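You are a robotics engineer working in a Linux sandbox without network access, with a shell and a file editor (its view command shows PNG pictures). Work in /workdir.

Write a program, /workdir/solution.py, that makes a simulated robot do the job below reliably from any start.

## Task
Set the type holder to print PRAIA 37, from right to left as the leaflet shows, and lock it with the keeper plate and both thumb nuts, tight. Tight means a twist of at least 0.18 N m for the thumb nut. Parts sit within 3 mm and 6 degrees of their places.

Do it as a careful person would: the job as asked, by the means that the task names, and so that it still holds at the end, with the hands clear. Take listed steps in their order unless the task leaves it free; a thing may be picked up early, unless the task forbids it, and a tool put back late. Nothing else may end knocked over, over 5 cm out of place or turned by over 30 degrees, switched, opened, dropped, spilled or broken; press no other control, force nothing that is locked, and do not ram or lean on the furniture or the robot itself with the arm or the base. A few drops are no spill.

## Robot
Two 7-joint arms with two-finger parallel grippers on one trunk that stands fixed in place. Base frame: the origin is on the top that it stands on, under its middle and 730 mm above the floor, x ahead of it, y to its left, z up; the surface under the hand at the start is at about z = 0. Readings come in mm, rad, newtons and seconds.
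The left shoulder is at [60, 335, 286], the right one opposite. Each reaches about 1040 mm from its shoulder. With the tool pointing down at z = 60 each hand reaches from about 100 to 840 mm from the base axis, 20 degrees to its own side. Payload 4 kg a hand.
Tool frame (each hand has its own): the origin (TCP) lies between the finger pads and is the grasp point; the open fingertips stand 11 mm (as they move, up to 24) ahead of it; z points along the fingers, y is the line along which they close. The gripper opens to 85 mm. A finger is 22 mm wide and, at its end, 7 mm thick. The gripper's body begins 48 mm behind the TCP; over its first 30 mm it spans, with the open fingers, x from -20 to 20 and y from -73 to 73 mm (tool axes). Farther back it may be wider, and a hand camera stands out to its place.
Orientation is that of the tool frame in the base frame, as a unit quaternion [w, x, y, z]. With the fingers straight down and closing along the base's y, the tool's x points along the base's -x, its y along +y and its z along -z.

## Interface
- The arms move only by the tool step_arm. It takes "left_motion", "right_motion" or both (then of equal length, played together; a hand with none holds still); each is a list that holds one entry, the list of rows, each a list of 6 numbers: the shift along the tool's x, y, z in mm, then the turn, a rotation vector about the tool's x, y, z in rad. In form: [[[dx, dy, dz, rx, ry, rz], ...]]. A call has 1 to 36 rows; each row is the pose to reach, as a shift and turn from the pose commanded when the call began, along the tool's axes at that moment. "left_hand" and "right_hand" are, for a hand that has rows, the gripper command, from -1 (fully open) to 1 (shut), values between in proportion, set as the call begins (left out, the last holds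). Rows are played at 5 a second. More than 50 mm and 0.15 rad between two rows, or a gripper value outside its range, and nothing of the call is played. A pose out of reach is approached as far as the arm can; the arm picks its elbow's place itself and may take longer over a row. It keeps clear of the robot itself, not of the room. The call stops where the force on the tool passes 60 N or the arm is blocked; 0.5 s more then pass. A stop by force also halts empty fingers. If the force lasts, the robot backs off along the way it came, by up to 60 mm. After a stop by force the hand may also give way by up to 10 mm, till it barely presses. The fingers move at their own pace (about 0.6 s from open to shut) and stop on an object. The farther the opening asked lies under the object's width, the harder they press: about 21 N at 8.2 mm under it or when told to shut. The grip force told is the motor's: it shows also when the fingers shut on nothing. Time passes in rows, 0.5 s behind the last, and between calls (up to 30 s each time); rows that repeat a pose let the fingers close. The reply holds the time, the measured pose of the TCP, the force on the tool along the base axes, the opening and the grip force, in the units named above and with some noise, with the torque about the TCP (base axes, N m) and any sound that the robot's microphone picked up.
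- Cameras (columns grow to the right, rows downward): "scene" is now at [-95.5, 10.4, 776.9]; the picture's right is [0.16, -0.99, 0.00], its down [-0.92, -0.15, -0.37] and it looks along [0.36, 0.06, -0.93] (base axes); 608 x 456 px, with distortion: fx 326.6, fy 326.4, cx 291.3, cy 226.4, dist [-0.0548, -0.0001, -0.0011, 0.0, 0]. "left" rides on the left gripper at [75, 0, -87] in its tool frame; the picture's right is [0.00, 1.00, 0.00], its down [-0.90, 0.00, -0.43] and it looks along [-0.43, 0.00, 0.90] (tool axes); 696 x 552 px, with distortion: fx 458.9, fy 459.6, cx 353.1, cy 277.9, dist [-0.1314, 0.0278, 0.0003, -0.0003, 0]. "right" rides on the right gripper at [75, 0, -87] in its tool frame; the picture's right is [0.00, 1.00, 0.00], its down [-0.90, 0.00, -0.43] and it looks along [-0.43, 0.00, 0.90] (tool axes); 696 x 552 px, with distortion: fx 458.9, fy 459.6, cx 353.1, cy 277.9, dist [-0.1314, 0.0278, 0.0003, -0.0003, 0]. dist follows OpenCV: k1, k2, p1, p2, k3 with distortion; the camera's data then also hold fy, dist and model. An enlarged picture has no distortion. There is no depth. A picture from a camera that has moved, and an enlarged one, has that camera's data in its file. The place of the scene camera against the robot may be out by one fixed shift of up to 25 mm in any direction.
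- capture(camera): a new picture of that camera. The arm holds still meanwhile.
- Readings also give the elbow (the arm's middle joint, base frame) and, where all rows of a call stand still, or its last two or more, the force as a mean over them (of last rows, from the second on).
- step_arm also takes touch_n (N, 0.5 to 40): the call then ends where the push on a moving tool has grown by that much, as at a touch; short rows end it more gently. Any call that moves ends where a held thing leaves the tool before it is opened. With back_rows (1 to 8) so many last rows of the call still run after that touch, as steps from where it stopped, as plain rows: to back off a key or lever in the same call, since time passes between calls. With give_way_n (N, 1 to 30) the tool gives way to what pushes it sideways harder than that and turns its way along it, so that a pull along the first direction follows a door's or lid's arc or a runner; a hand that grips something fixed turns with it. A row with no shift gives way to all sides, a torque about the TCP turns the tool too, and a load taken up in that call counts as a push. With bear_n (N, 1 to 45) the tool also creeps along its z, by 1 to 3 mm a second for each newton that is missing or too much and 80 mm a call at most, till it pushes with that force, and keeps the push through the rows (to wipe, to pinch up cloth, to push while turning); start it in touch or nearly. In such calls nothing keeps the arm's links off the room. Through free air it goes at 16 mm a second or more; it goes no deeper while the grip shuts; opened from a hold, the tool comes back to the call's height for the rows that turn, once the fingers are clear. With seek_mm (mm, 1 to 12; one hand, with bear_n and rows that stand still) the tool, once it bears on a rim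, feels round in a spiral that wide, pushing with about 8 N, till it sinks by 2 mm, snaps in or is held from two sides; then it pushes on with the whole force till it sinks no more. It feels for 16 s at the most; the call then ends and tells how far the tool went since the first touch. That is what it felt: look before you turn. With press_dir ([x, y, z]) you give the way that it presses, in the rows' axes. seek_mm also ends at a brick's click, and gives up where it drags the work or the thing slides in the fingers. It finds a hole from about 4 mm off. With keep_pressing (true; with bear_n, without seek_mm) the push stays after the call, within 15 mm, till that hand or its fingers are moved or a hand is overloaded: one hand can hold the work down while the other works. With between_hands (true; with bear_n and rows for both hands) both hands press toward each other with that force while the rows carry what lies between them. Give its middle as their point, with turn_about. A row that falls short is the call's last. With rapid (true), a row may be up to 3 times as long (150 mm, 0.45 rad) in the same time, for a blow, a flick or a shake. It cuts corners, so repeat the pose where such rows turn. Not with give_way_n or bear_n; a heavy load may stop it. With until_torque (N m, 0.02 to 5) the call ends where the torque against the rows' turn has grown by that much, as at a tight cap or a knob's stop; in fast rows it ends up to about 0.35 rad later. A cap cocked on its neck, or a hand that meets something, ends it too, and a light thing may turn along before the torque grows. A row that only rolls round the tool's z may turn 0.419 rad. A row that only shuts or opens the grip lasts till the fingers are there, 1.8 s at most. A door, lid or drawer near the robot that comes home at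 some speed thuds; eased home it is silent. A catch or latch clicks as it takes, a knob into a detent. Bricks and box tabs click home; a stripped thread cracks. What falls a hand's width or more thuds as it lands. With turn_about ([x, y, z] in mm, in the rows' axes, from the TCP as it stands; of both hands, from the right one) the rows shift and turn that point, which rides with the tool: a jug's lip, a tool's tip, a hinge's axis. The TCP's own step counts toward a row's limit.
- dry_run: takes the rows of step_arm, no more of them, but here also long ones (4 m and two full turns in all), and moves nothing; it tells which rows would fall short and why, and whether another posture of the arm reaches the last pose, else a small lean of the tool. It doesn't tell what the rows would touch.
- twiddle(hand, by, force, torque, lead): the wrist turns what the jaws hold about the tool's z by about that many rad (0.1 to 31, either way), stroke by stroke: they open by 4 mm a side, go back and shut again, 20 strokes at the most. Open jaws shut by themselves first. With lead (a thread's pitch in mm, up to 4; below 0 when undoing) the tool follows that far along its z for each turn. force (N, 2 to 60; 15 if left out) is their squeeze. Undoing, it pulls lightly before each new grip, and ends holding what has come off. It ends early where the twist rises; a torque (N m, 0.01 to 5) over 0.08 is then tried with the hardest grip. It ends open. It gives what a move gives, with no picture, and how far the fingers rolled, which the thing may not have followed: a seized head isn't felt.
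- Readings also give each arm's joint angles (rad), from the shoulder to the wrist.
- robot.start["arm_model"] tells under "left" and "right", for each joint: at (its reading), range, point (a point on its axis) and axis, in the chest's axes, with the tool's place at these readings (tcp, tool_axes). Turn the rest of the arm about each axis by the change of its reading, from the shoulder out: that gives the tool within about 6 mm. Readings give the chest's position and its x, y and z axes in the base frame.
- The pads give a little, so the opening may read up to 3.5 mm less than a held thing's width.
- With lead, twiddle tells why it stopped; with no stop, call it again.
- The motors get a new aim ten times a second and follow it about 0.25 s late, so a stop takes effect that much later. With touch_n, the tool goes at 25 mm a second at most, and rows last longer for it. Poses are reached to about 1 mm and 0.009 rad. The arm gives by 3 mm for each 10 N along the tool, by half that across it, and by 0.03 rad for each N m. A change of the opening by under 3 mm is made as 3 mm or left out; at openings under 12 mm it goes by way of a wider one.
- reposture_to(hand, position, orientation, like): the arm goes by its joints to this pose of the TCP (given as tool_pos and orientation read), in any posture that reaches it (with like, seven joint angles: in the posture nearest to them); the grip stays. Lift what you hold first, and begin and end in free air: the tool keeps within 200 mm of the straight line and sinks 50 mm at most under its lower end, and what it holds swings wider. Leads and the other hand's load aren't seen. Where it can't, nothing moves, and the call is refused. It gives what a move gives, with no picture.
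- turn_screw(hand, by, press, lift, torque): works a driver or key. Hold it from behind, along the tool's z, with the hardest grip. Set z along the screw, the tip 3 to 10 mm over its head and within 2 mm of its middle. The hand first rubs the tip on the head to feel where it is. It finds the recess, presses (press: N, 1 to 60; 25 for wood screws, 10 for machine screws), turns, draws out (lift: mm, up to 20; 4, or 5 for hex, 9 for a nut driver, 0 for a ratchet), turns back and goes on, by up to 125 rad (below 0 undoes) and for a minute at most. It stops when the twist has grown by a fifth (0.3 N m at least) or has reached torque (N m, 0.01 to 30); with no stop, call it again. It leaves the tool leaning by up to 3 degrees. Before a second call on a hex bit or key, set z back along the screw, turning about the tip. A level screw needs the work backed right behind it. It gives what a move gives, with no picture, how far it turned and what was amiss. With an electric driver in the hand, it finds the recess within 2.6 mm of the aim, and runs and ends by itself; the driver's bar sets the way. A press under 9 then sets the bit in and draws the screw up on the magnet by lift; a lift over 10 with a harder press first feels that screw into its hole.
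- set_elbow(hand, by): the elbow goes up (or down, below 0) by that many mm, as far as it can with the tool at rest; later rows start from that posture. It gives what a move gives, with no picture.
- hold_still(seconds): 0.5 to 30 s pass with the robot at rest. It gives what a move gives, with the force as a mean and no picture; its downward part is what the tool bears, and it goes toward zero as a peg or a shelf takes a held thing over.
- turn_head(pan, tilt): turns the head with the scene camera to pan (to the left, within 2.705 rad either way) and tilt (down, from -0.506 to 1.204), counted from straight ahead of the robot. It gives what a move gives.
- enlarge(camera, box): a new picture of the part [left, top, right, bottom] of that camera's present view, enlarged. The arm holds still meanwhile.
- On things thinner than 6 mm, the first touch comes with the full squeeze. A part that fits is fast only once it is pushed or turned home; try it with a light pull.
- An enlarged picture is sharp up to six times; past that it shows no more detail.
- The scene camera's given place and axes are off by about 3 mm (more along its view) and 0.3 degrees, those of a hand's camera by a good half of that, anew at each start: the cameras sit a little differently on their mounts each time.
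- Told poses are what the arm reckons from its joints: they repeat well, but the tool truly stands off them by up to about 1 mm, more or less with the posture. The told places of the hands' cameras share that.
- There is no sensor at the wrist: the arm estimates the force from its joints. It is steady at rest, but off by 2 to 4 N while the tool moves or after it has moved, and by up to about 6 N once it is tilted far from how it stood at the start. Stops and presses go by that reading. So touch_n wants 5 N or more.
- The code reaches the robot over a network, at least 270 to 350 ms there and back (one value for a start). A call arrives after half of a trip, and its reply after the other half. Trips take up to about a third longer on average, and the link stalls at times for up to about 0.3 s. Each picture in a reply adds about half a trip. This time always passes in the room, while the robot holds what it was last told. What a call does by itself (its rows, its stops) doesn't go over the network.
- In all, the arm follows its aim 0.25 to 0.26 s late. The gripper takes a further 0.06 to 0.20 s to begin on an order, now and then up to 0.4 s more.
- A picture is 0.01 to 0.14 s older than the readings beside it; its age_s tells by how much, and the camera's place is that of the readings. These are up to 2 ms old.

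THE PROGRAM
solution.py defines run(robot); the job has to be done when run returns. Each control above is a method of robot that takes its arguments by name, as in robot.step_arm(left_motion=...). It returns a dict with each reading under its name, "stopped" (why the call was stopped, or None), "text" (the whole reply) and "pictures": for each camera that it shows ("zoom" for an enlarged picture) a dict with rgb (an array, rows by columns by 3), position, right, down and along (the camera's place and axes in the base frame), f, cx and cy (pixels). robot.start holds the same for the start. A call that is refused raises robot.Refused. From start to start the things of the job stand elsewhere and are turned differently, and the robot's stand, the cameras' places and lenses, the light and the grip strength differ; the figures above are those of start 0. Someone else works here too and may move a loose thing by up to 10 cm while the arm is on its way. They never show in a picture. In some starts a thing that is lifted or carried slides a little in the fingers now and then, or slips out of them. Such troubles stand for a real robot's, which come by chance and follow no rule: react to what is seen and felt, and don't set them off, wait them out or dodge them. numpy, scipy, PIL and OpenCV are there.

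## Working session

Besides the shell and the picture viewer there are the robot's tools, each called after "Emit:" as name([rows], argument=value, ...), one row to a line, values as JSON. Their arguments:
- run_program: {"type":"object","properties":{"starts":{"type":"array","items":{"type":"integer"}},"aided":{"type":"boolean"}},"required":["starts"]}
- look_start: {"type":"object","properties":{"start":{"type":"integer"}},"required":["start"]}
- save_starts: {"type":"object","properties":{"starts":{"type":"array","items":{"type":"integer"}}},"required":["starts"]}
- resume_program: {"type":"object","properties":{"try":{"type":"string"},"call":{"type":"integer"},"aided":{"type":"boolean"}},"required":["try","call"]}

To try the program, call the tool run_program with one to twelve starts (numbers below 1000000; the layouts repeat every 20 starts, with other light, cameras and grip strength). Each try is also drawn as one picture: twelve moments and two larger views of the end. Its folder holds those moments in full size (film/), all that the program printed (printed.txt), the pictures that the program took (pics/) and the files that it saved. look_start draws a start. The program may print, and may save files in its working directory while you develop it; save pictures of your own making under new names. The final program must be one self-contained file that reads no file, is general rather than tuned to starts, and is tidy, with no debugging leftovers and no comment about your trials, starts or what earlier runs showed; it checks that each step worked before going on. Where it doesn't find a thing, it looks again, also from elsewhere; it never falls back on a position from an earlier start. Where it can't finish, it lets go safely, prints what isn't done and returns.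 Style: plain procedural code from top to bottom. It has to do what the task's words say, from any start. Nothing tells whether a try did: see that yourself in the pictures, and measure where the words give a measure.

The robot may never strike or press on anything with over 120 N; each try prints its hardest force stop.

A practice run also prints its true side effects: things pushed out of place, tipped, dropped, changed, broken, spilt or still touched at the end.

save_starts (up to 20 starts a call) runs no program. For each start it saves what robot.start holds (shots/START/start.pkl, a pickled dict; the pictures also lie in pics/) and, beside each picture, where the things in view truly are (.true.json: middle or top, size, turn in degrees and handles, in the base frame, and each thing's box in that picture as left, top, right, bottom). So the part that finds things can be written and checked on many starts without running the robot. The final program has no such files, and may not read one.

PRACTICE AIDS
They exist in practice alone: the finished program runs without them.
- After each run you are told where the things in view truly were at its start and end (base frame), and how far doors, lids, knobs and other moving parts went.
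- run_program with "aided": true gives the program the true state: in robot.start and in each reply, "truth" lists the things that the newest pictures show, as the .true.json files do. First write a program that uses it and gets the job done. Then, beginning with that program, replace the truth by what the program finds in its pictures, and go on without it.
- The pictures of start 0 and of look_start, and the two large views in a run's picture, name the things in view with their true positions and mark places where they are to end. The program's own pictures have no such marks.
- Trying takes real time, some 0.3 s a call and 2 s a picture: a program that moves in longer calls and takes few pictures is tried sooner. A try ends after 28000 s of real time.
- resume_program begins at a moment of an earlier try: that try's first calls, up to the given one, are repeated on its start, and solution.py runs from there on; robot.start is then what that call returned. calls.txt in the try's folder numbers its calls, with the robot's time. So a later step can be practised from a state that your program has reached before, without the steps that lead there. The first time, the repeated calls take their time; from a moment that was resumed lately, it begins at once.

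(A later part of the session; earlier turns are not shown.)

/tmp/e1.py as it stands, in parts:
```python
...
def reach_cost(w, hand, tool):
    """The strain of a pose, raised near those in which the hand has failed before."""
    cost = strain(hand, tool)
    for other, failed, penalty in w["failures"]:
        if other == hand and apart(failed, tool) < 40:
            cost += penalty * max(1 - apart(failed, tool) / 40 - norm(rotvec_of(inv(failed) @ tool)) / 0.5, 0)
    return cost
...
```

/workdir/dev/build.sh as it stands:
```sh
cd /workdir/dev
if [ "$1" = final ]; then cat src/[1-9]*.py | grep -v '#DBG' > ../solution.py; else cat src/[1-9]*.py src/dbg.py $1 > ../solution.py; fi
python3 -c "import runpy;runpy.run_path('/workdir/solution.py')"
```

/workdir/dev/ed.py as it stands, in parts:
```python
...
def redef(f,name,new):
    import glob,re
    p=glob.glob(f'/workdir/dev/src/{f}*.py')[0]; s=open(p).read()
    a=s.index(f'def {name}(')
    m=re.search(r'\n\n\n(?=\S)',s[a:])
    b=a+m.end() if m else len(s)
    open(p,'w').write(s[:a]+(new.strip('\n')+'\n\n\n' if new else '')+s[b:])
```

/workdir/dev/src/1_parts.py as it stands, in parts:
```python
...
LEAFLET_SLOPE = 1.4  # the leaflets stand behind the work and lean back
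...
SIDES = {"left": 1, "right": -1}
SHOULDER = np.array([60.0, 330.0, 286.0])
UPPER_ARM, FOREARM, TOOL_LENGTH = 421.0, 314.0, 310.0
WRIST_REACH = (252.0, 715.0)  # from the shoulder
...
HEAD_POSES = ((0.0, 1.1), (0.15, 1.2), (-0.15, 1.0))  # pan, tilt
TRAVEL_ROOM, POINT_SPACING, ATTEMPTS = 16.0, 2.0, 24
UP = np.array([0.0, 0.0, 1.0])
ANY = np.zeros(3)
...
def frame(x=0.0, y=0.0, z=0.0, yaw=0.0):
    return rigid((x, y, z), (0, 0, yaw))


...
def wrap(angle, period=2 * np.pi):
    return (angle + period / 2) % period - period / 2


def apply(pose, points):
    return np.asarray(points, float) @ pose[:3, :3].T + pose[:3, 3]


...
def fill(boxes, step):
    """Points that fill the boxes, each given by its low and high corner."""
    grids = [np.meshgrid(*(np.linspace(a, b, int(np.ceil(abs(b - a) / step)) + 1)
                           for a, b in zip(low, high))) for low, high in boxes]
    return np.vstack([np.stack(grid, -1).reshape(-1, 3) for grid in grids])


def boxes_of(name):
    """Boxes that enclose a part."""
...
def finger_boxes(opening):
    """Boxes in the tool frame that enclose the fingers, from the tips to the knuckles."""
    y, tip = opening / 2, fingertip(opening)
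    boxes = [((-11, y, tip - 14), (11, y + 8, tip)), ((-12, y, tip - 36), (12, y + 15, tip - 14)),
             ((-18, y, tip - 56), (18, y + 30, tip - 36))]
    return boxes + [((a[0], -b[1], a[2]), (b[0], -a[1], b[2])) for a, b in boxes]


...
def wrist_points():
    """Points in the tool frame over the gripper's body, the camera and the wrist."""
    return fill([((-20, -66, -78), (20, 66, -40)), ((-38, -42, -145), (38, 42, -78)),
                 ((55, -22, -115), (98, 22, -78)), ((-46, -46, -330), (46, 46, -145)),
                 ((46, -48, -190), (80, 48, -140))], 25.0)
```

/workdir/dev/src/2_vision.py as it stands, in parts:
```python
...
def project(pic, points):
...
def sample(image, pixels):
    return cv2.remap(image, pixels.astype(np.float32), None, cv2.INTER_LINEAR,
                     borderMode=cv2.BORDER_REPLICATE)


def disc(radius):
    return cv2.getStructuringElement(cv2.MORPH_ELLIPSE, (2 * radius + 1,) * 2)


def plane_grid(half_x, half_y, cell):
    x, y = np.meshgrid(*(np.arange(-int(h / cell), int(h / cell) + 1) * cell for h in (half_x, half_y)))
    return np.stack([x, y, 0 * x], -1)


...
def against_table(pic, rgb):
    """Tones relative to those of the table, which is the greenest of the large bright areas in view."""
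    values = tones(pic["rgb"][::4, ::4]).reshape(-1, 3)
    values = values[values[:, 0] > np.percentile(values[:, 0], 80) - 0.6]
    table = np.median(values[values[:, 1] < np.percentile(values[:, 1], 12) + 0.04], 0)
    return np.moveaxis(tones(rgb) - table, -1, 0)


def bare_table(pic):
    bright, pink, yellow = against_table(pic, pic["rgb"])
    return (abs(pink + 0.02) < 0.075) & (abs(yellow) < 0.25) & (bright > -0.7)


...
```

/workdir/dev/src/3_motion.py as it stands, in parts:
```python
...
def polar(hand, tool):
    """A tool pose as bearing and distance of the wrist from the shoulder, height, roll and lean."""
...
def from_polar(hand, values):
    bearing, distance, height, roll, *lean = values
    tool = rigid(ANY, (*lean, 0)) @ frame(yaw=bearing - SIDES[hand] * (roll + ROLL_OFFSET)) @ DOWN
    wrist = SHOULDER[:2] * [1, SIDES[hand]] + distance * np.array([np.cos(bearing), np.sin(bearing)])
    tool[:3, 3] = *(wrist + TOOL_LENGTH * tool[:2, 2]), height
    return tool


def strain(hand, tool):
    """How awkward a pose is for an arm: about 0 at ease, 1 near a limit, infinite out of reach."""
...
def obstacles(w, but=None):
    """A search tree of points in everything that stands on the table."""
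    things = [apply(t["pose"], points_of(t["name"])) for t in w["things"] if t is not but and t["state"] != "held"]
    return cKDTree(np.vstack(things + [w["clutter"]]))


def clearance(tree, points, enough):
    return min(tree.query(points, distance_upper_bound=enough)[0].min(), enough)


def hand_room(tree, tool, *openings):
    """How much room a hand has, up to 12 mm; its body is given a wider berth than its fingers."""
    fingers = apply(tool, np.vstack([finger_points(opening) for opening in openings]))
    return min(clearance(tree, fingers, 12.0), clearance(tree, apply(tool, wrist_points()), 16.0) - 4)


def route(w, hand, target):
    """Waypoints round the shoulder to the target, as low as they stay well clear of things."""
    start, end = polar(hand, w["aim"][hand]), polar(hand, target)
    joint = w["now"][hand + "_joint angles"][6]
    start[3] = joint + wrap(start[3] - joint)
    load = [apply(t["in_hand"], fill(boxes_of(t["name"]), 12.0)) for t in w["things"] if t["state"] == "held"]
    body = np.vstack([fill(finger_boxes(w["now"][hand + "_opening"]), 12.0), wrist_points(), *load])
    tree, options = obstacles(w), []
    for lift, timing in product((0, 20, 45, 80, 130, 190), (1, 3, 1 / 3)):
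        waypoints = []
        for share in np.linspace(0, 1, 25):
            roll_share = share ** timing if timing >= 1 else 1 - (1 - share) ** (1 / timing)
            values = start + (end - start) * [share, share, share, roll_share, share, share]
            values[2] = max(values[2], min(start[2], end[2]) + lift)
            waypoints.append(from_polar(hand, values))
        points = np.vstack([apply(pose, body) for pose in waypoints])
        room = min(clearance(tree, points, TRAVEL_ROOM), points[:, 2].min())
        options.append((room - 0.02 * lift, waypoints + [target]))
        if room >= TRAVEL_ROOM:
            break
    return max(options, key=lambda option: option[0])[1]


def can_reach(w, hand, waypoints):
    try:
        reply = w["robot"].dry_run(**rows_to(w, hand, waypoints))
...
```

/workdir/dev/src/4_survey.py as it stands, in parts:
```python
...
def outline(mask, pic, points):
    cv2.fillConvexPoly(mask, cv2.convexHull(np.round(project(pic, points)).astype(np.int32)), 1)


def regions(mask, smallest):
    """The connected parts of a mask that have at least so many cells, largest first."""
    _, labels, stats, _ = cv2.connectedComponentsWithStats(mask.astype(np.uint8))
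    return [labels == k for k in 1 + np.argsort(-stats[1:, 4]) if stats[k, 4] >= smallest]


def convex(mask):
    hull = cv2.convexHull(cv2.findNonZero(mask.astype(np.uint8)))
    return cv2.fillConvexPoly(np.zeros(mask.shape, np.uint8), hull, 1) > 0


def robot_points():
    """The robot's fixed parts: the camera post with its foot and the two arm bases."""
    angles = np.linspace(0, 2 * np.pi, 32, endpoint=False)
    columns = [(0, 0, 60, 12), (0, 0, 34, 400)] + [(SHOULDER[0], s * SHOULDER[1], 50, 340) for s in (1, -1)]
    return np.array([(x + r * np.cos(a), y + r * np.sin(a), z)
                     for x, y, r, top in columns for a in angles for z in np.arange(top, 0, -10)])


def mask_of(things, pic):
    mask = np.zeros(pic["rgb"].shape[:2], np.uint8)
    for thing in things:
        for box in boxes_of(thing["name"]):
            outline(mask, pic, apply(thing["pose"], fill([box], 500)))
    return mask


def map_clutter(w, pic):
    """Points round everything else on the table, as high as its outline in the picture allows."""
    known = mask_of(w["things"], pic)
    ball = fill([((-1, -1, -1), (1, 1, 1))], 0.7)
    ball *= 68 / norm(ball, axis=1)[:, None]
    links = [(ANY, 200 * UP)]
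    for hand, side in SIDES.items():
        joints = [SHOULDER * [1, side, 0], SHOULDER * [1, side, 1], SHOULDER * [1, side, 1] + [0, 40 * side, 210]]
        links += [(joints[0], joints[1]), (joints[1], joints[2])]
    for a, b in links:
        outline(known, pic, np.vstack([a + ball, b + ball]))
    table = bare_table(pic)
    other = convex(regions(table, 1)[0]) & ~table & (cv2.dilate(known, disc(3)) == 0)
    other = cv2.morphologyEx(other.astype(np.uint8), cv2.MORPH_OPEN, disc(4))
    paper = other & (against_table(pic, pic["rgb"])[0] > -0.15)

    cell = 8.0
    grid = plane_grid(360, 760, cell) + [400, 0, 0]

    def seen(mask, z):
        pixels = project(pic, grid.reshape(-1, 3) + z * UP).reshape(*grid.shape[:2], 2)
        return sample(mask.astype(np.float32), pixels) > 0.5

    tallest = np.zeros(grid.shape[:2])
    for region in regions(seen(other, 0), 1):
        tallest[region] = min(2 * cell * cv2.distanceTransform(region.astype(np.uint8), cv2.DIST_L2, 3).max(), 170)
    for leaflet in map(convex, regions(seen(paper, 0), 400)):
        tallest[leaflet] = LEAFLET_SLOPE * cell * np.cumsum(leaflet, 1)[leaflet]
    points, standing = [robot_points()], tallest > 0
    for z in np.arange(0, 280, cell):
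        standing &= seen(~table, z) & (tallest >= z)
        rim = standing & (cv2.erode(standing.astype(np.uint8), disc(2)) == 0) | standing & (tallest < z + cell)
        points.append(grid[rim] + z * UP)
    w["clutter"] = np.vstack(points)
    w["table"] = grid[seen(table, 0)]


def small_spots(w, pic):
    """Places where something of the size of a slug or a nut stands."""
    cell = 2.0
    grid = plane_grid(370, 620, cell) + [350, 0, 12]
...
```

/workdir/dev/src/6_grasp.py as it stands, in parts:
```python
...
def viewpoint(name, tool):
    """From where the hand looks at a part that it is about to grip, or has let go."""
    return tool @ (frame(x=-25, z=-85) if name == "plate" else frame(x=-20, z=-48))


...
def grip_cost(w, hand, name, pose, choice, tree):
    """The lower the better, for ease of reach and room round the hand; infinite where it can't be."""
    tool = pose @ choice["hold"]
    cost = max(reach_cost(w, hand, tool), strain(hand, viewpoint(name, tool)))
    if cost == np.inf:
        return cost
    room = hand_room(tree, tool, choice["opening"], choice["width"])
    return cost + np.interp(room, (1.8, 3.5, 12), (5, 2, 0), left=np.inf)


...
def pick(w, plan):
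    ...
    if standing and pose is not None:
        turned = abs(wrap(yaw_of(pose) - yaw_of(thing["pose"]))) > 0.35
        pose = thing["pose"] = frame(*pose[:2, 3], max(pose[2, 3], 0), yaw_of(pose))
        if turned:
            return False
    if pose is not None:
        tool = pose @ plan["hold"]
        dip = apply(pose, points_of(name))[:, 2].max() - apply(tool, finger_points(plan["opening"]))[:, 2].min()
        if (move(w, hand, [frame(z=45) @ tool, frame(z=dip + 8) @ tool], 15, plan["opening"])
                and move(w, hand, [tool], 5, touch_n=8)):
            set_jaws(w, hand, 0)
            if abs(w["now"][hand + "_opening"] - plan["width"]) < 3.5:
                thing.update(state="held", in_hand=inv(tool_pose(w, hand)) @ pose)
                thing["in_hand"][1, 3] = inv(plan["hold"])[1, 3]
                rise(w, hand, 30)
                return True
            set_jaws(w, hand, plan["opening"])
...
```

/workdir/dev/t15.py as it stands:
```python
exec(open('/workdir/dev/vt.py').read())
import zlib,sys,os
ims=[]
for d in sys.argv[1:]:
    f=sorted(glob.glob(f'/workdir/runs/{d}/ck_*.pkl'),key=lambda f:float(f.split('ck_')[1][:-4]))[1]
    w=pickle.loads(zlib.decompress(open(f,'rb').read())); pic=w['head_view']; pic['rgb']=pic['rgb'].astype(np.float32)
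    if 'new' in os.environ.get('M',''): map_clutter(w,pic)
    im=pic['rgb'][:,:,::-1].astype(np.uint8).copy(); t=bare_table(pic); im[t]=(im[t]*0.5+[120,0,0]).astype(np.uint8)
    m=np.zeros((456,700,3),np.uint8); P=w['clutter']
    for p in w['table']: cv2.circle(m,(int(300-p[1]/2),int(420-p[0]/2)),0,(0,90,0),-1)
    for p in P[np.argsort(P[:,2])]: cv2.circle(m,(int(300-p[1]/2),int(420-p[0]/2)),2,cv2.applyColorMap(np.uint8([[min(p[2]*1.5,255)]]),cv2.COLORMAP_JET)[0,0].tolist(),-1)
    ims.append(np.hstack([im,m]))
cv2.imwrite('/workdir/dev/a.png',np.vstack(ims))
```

```bash
cd /workdir/dev; cat > /tmp/e3.py <<'EOF'
import sys; sys.path.insert(0,'/workdir/dev'); from ed import *
redef('3_','route','''
def route(w, hand, target):
    """Waypoints round the shoulder to the target that rise early, sink late and stay well clear of things."""
    start, end = polar(hand, w["aim"][hand]), polar(hand, target)
    joint = w["now"][hand + "_joint angles"][6]
    start[3] = joint + wrap(start[3] - joint)
    load = [apply(t["in_hand"], fill(boxes_of(t["name"]), 12.0)) for t in w["things"] if t["state"] == "held"]
    body = np.vstack([fill(finger_boxes(w["now"][hand + "_opening"]), 12.0), wrist_points(), *load])
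    berths = ((obstacles(w), PART_BERTH), (cKDTree(w["clutter"]), CLUTTER_BERTH))
    even = np.linspace(0, 1, 25)
    early, late = 1 - (1 - even) ** 3, even ** 3
    options = []
    for lift, rolling in product((0, 20, 45, 80, 130, 190), (even, late, early)):
        values = start + (end - start) * np.c_[even, even, early if end[2] > start[2] else late, rolling, even, even]
        ceiling = SHOULDER[2] - TOOL_LENGTH + np.sqrt(np.maximum((WRIST_REACH[1] - 15) ** 2 - values[:, 1] ** 2, 0))
        values[:, 2] = np.maximum(values[:, 2], np.minimum(min(start[2], end[2]) + lift, ceiling))
        waypoints = [from_polar(hand, row) for row in values]
        swept = [apply(pose, body) for pose in waypoints]
        lack = sum((1 - clearance(tree, points, berth) / berth) ** 3 for tree, berth in berths for points in swept)
        lack += sum(max(1 - points[:, 2].min() / PART_BERTH, 0) ** 3 for points in swept)
        options.append((lack + lift / 5000, waypoints + [target]))
        if lack < 0.002:
            break
    return min(options, key=lambda option: option[0])[1]
''')
sub('1_','TRAVEL_ROOM, POINT_SPACING, ATTEMPTS = 16.0, 2.0, 24','''PART_BERTH, CLUTTER_BERTH = 18.0, 45.0  # how far a travelling hand keeps from them
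POINT_SPACING, ATTEMPTS = 2.0, 24''')
redef('4_','map_clutter','''
def map_clutter(w, pic):
    """Points round everything else on the table, as high as its outline in the picture allows."""
    known = mask_of(w["things"], pic)
    ball = fill([((-1, -1, -1), (1, 1, 1))], 0.7)
    ball *= 68 / norm(ball, axis=1)[:, None]
    links = [(ANY, 200 * UP)]
    for side in SIDES.values():
        shoulder = SHOULDER * [1, side, 1]
        links += [(shoulder * [1, 1, 0], shoulder), (shoulder, shoulder + [0, 40 * side, 210])]
    for a, b in links:
        outline(known, pic, np.vstack([a + ball, b + ball]))
    bare = bare_table(pic)
    stretches = regions(cv2.morphologyEx(bare.astype(np.uint8), cv2.MORPH_OPEN, disc(3)), 1500)
    table = bare & (cv2.dilate(np.any(stretches, 0).astype(np.uint8), disc(3)) > 0)
    other = convex(stretches[0]) & ~table & (cv2.dilate(known, disc(3)) == 0)
    other = cv2.morphologyEx(other.astype(np.uint8), cv2.MORPH_OPEN, disc(4))
    paper = other & (against_table(pic, pic["rgb"])[0] > -0.15)

    cell = 8.0
    grid = plane_grid(360, 760, cell) + [400, 0, 0]

    def seen(mask, z):
        pixels = project(pic, grid.reshape(-1, 3) + z * UP).reshape(*grid.shape[:2], 2)
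        return sample(mask.astype(np.float32), pixels) > 0.5

    footprint = seen(other, 0).astype(np.uint8)
    breadth = 2 * cell * cv2.dilate(cv2.distanceTransform(footprint, cv2.DIST_L2, 3), disc(8))
    tallest = footprint * np.interp(breadth, (0, 50, 75), (0, 50, 170))
    for leaflet in regions(seen(paper, 0), 400):
        depth = cell * np.cumsum(np.maximum.accumulate(convex(leaflet), 1), 1)
        tallest = np.where(cv2.dilate(depth, disc(1)) > 0, LEAFLET_SLOPE * depth, tallest)
    points, standing = [robot_points()], tallest > 0
    for z in np.arange(0, 280, cell):
        standing &= seen(~table, z) & (tallest >= z)
        rim = standing & (cv2.erode(standing.astype(np.uint8), disc(2)) == 0) | standing & (tallest < z + cell)
        points.append(grid[rim] + z * UP)
    w["clutter"] = np.vstack(points)
    w["table"] = grid[seen(table, 0)]
''')
sub('6_','''    cost = max(reach_cost(w, hand, tool), strain(hand, viewpoint(name, tool)))
    if cost == np.inf:
        return cost
    room = hand_room(tree, tool, choice["opening"], choice["width"])
''','''    view = viewpoint(name, tool)
    cost = max(reach_cost(w, hand, tool), strain(hand, view))
    if cost > 9:
        return np.inf
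    room = min(hand_room(tree, tool, choice["opening"], choice["width"]), hand_room(tree, view, choice["opening"]))
''')
sub('6_','''frame(z=dip + 8) @ tool], 15, plan["opening"])''','''frame(z=dip + 8) @ tool], 15, plan["opening"], touch_n=12)''')
EOF
python3 /tmp/e3.py; cat > t16.py <<'EOF'
exec(open('/workdir/dev/vt.py').read())
import zlib,sys,os
for d in sorted(glob.glob('/workdir/runs/01[46-9]_*')+glob.glob('/workdir/runs/0[2-9]?_*')):
    fs=sorted(glob.glob(f'{d}/ck_*.pkl'),key=lambda f:float(f.split('ck_')[1][:-4]))
    if len(fs)<2: continue
    w=pickle.loads(zlib.decompress(open(fs[1],'rb').read()))
    if 'head_view' not in w or not w['things']: continue
    pic=w['head_view']; pic['rgb']=pic['rgb'].astype(np.float32); map_clutter(w,pic); P=w['clutter']
    s=int(d.split('start')[1])%20; o=[]; seen=set()
    for cam in ('scene','left','right'):
      for t in json.load(open(f'/workdir/shots/{s}/pics/000_{cam}.true.json'))['things']:
        if t['name'] in ('heel tip','lasted sandal','new heel block','heel leaflet','foil die leaflet') and t['name'] not in seen:
            seen.add(t['name']); c=np.array(t['centre'])
            offs=[(0,0),(15,0),(-15,0),(0,15),(0,-15)] if 'tip' in t['name'] else [(0,0),(0,180),(0,-180)] if 'leaf' in t['name'] else [(0,0)]
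            o.append(f"{t['name'][-7:]} {[int(P[norm(P[:,:2]-c[:2]-e,axis=1)<7,2].max(initial=0)) for e in offs]}")
    print(d[-10:],*sorted(o))
EOF
python3 t16.py; M=new python3 t15.py 016_start28 016_start11; python3 -c "
import json
for t in json.load(open('/workdir/shots/11/pics/000_scene.true.json'))['things']:
    if 'slug' not in t['name']: print(t['name'],t.get('centre'),t.get('size'))"
```

```text
014_start1 eel tip [160, 144, 168, 160, 144] leaflet [144, 128, 144]
014_start2 eel tip [168, 152, 168, 168, 152] leaflet [144, 144, 128]
014_start3  sandal [168] eel tip [168, 144, 168, 168, 144]
014_start4 eel tip [168, 152, 168, 168, 152] leaflet [144, 144, 128]
014_start5 eel tip [168, 144, 168, 168, 152] leaflet [144, 128, 144]
014_start6 eel tip [168, 152, 168, 168, 160] leaflet [128, 120, 128] leaflet [144, 144, 144]
014_start7  sandal [0] eel tip [160, 160, 160, 160, 160]
014_start8  sandal [168] eel tip [152, 152, 168, 168, 168]
16_start10 eel tip [168, 144, 168, 168, 144]
16_start11 eel tip [168, 160, 168, 168, 152] leaflet [144, 128, 144] leaflet [144, 144, 144]
16_start12 eel tip [168, 144, 168, 168, 144]
16_start22 eel tip [168, 152, 168, 168, 152] leaflet [144, 144, 144]
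16_start28  sandal [168] eel tip [168, 152, 168, 168, 152]
016_start9 eel tip [168, 144, 168, 168, 152] leaflet [128, 128, 128] leaflet [128, 128, 128]
type holder [371.0, 11.0, 23.0] [210.0, 159.0, 46.0]
keeper plate [229.0, 16.0, 4.0] [198.0, 42.0, 8.0]
thumb nut [356.0, -135.0, 8.0] [28.0, 27.0, 16.0]
thumb nut [425.0, -138.0, 8.0] [28.0, 27.0, 16.0]
foil die leaflet [573.0, 195.0, 133.0] [420.0, 193.0, 265.0]
heel leaflet [579.0, -248.0, 133.0] [420.0, 193.0, 265.0]
heel tip [310.0, -417.0, 135.0] [48.0, 52.0, 9.0]
heel lift [310.0, -417.0, 126.0] [48.0, 52.0, 8.0]
```

View /workdir/dev/a.png

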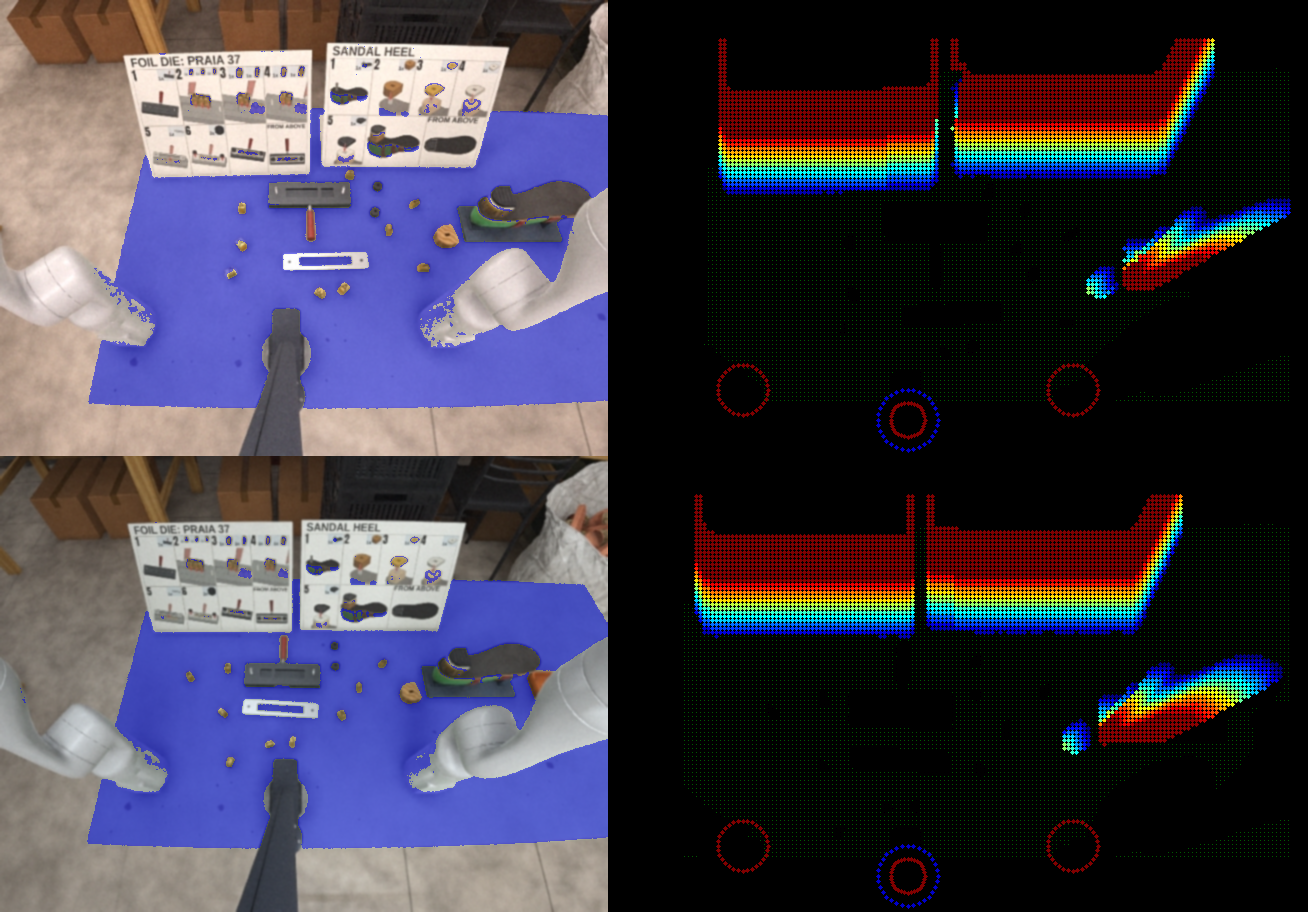

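```bash
cd /workdir/dev; M=new python3 t15.py 014_start7
```

```text
(no output)
```

View /workdir/dev/a.png

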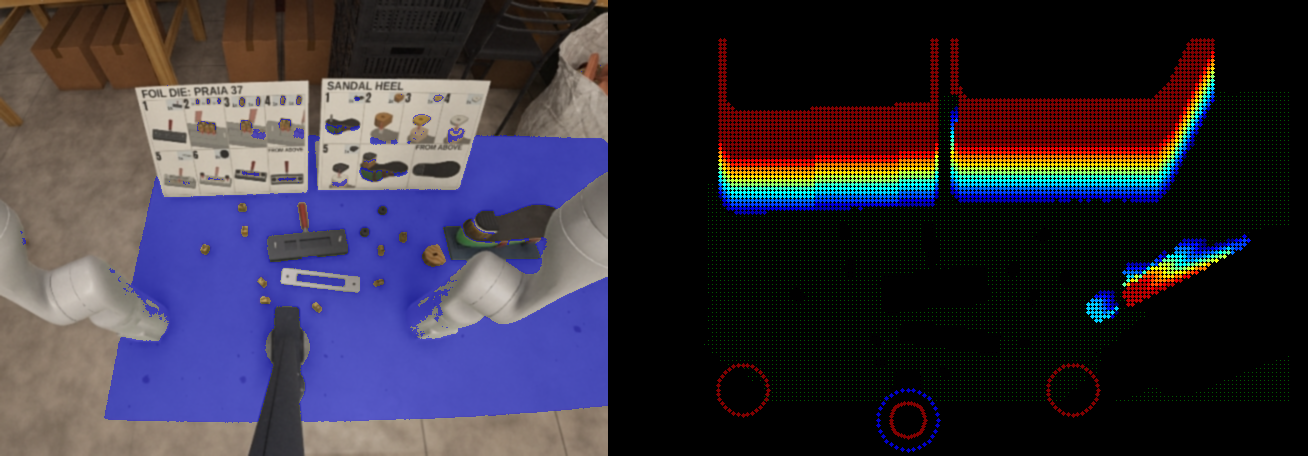

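```bash
cd /workdir/dev; cat > /tmp/e4.py <<'EOF'
import sys; sys.path.insert(0,'/workdir/dev'); from ed import *
sub('4_','''def map_clutter(w, pic):
    """Points round everything else on the table, as high as its outline in the picture allows."""
    known = mask_of(w["things"], pic)
    ball =''','''def mask_of_robot(pic):
    """Where the camera post and the parked arms' shoulders hide the table."""
    mask = np.zeros(pic["rgb"].shape[:2], np.uint8)
    ball =''')
sub('4_','''        outline(known, pic, np.vstack([a + ball, b + ball]))
    bare = bare_table(pic)
''','''        outline(mask, pic, np.vstack([a + ball, b + ball]))
    return mask


def map_clutter(w, pic):
    """Points round everything else on the table, as high as its outline in the picture allows."""
    bare, hidden = bare_table(pic), mask_of_robot(pic)
''')
sub('4_','(cv2.dilate(known, disc(3)) == 0)\n    other','(cv2.dilate(mask_of(w["things"], pic) | hidden, disc(3)) == 0)\n    other')
sub('4_','''    breadth = 2''','''    footprint |= cv2.dilate(cv2.erode(footprint, disc(3)), disc(14)) & seen(hidden & ~table, 0)
    breadth = 2''')
EOF
python3 /tmp/e4.py; python3 t16.py | cut -c1-70; M=new python3 t15.py 014_start7 016_start28; bash build.sh
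```

```text
014_start1 eel tip [160, 144, 168, 160, 144] leaflet [144, 128, 144]
014_start2 eel tip [168, 152, 168, 168, 152] leaflet [144, 144, 128]
014_start3  sandal [168] eel tip [168, 144, 168, 168, 144]
014_start4 eel tip [168, 152, 168, 168, 152] leaflet [144, 144, 128]
014_start5 eel tip [168, 144, 168, 168, 152] leaflet [144, 128, 144]
014_start6 eel tip [168, 152, 168, 168, 160] leaflet [128, 120, 128] l
014_start7  sandal [168] eel tip [168, 160, 168, 160, 168]
014_start8  sandal [168] eel tip [152, 152, 168, 168, 168]
16_start10 eel tip [168, 144, 168, 168, 144]
16_start11 eel tip [168, 160, 168, 168, 152] leaflet [144, 128, 144] l
16_start12 eel tip [168, 144, 168, 168, 144]
16_start22 eel tip [168, 152, 168, 168, 152] leaflet [144, 144, 144]
16_start28  sandal [168] eel tip [168, 152, 168, 168, 152]
016_start9 eel tip [168, 144, 168, 168, 152] leaflet [128, 128, 128] l
```

View /workdir/dev/a.png

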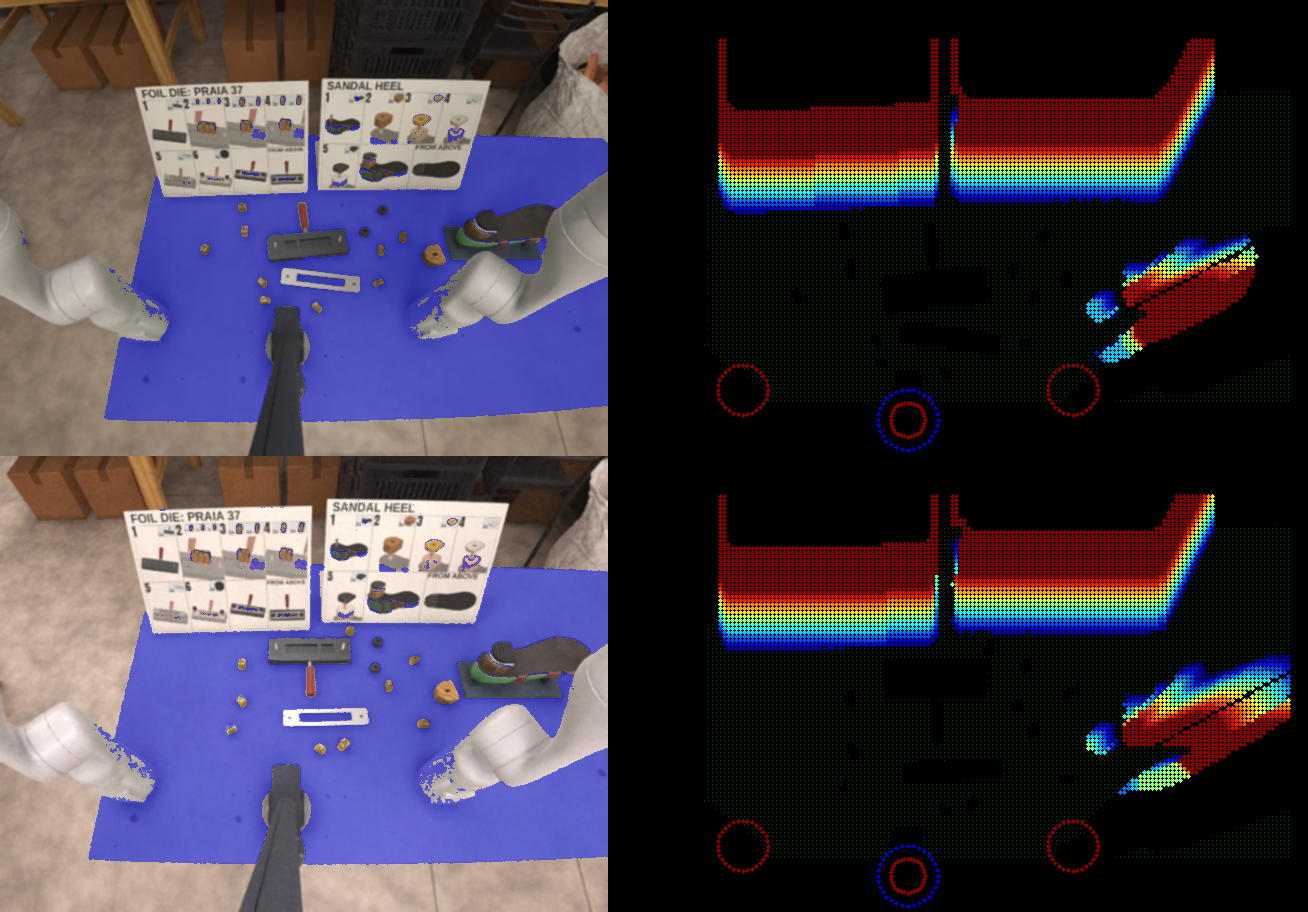

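```bash
cd /workdir/dev; cat > /tmp/e5.py <<'EOF'
import sys; sys.path.insert(0,'/workdir/dev'); from ed import *
sub('4_','''np.vstack([a + ball, b + ball]))
    return mask
''','''np.vstack([a + ball, b + ball]))
    return cv2.dilate(mask, disc(3))
''')
sub('4_','(cv2.dilate(mask_of(w["things"], pic) | hidden, disc(3)) == 0)','(cv2.dilate(mask_of(w["things"], pic), disc(3)) + hidden == 0)')
EOF
python3 /tmp/e5.py; bash build.sh
```

```text
(no output)
```

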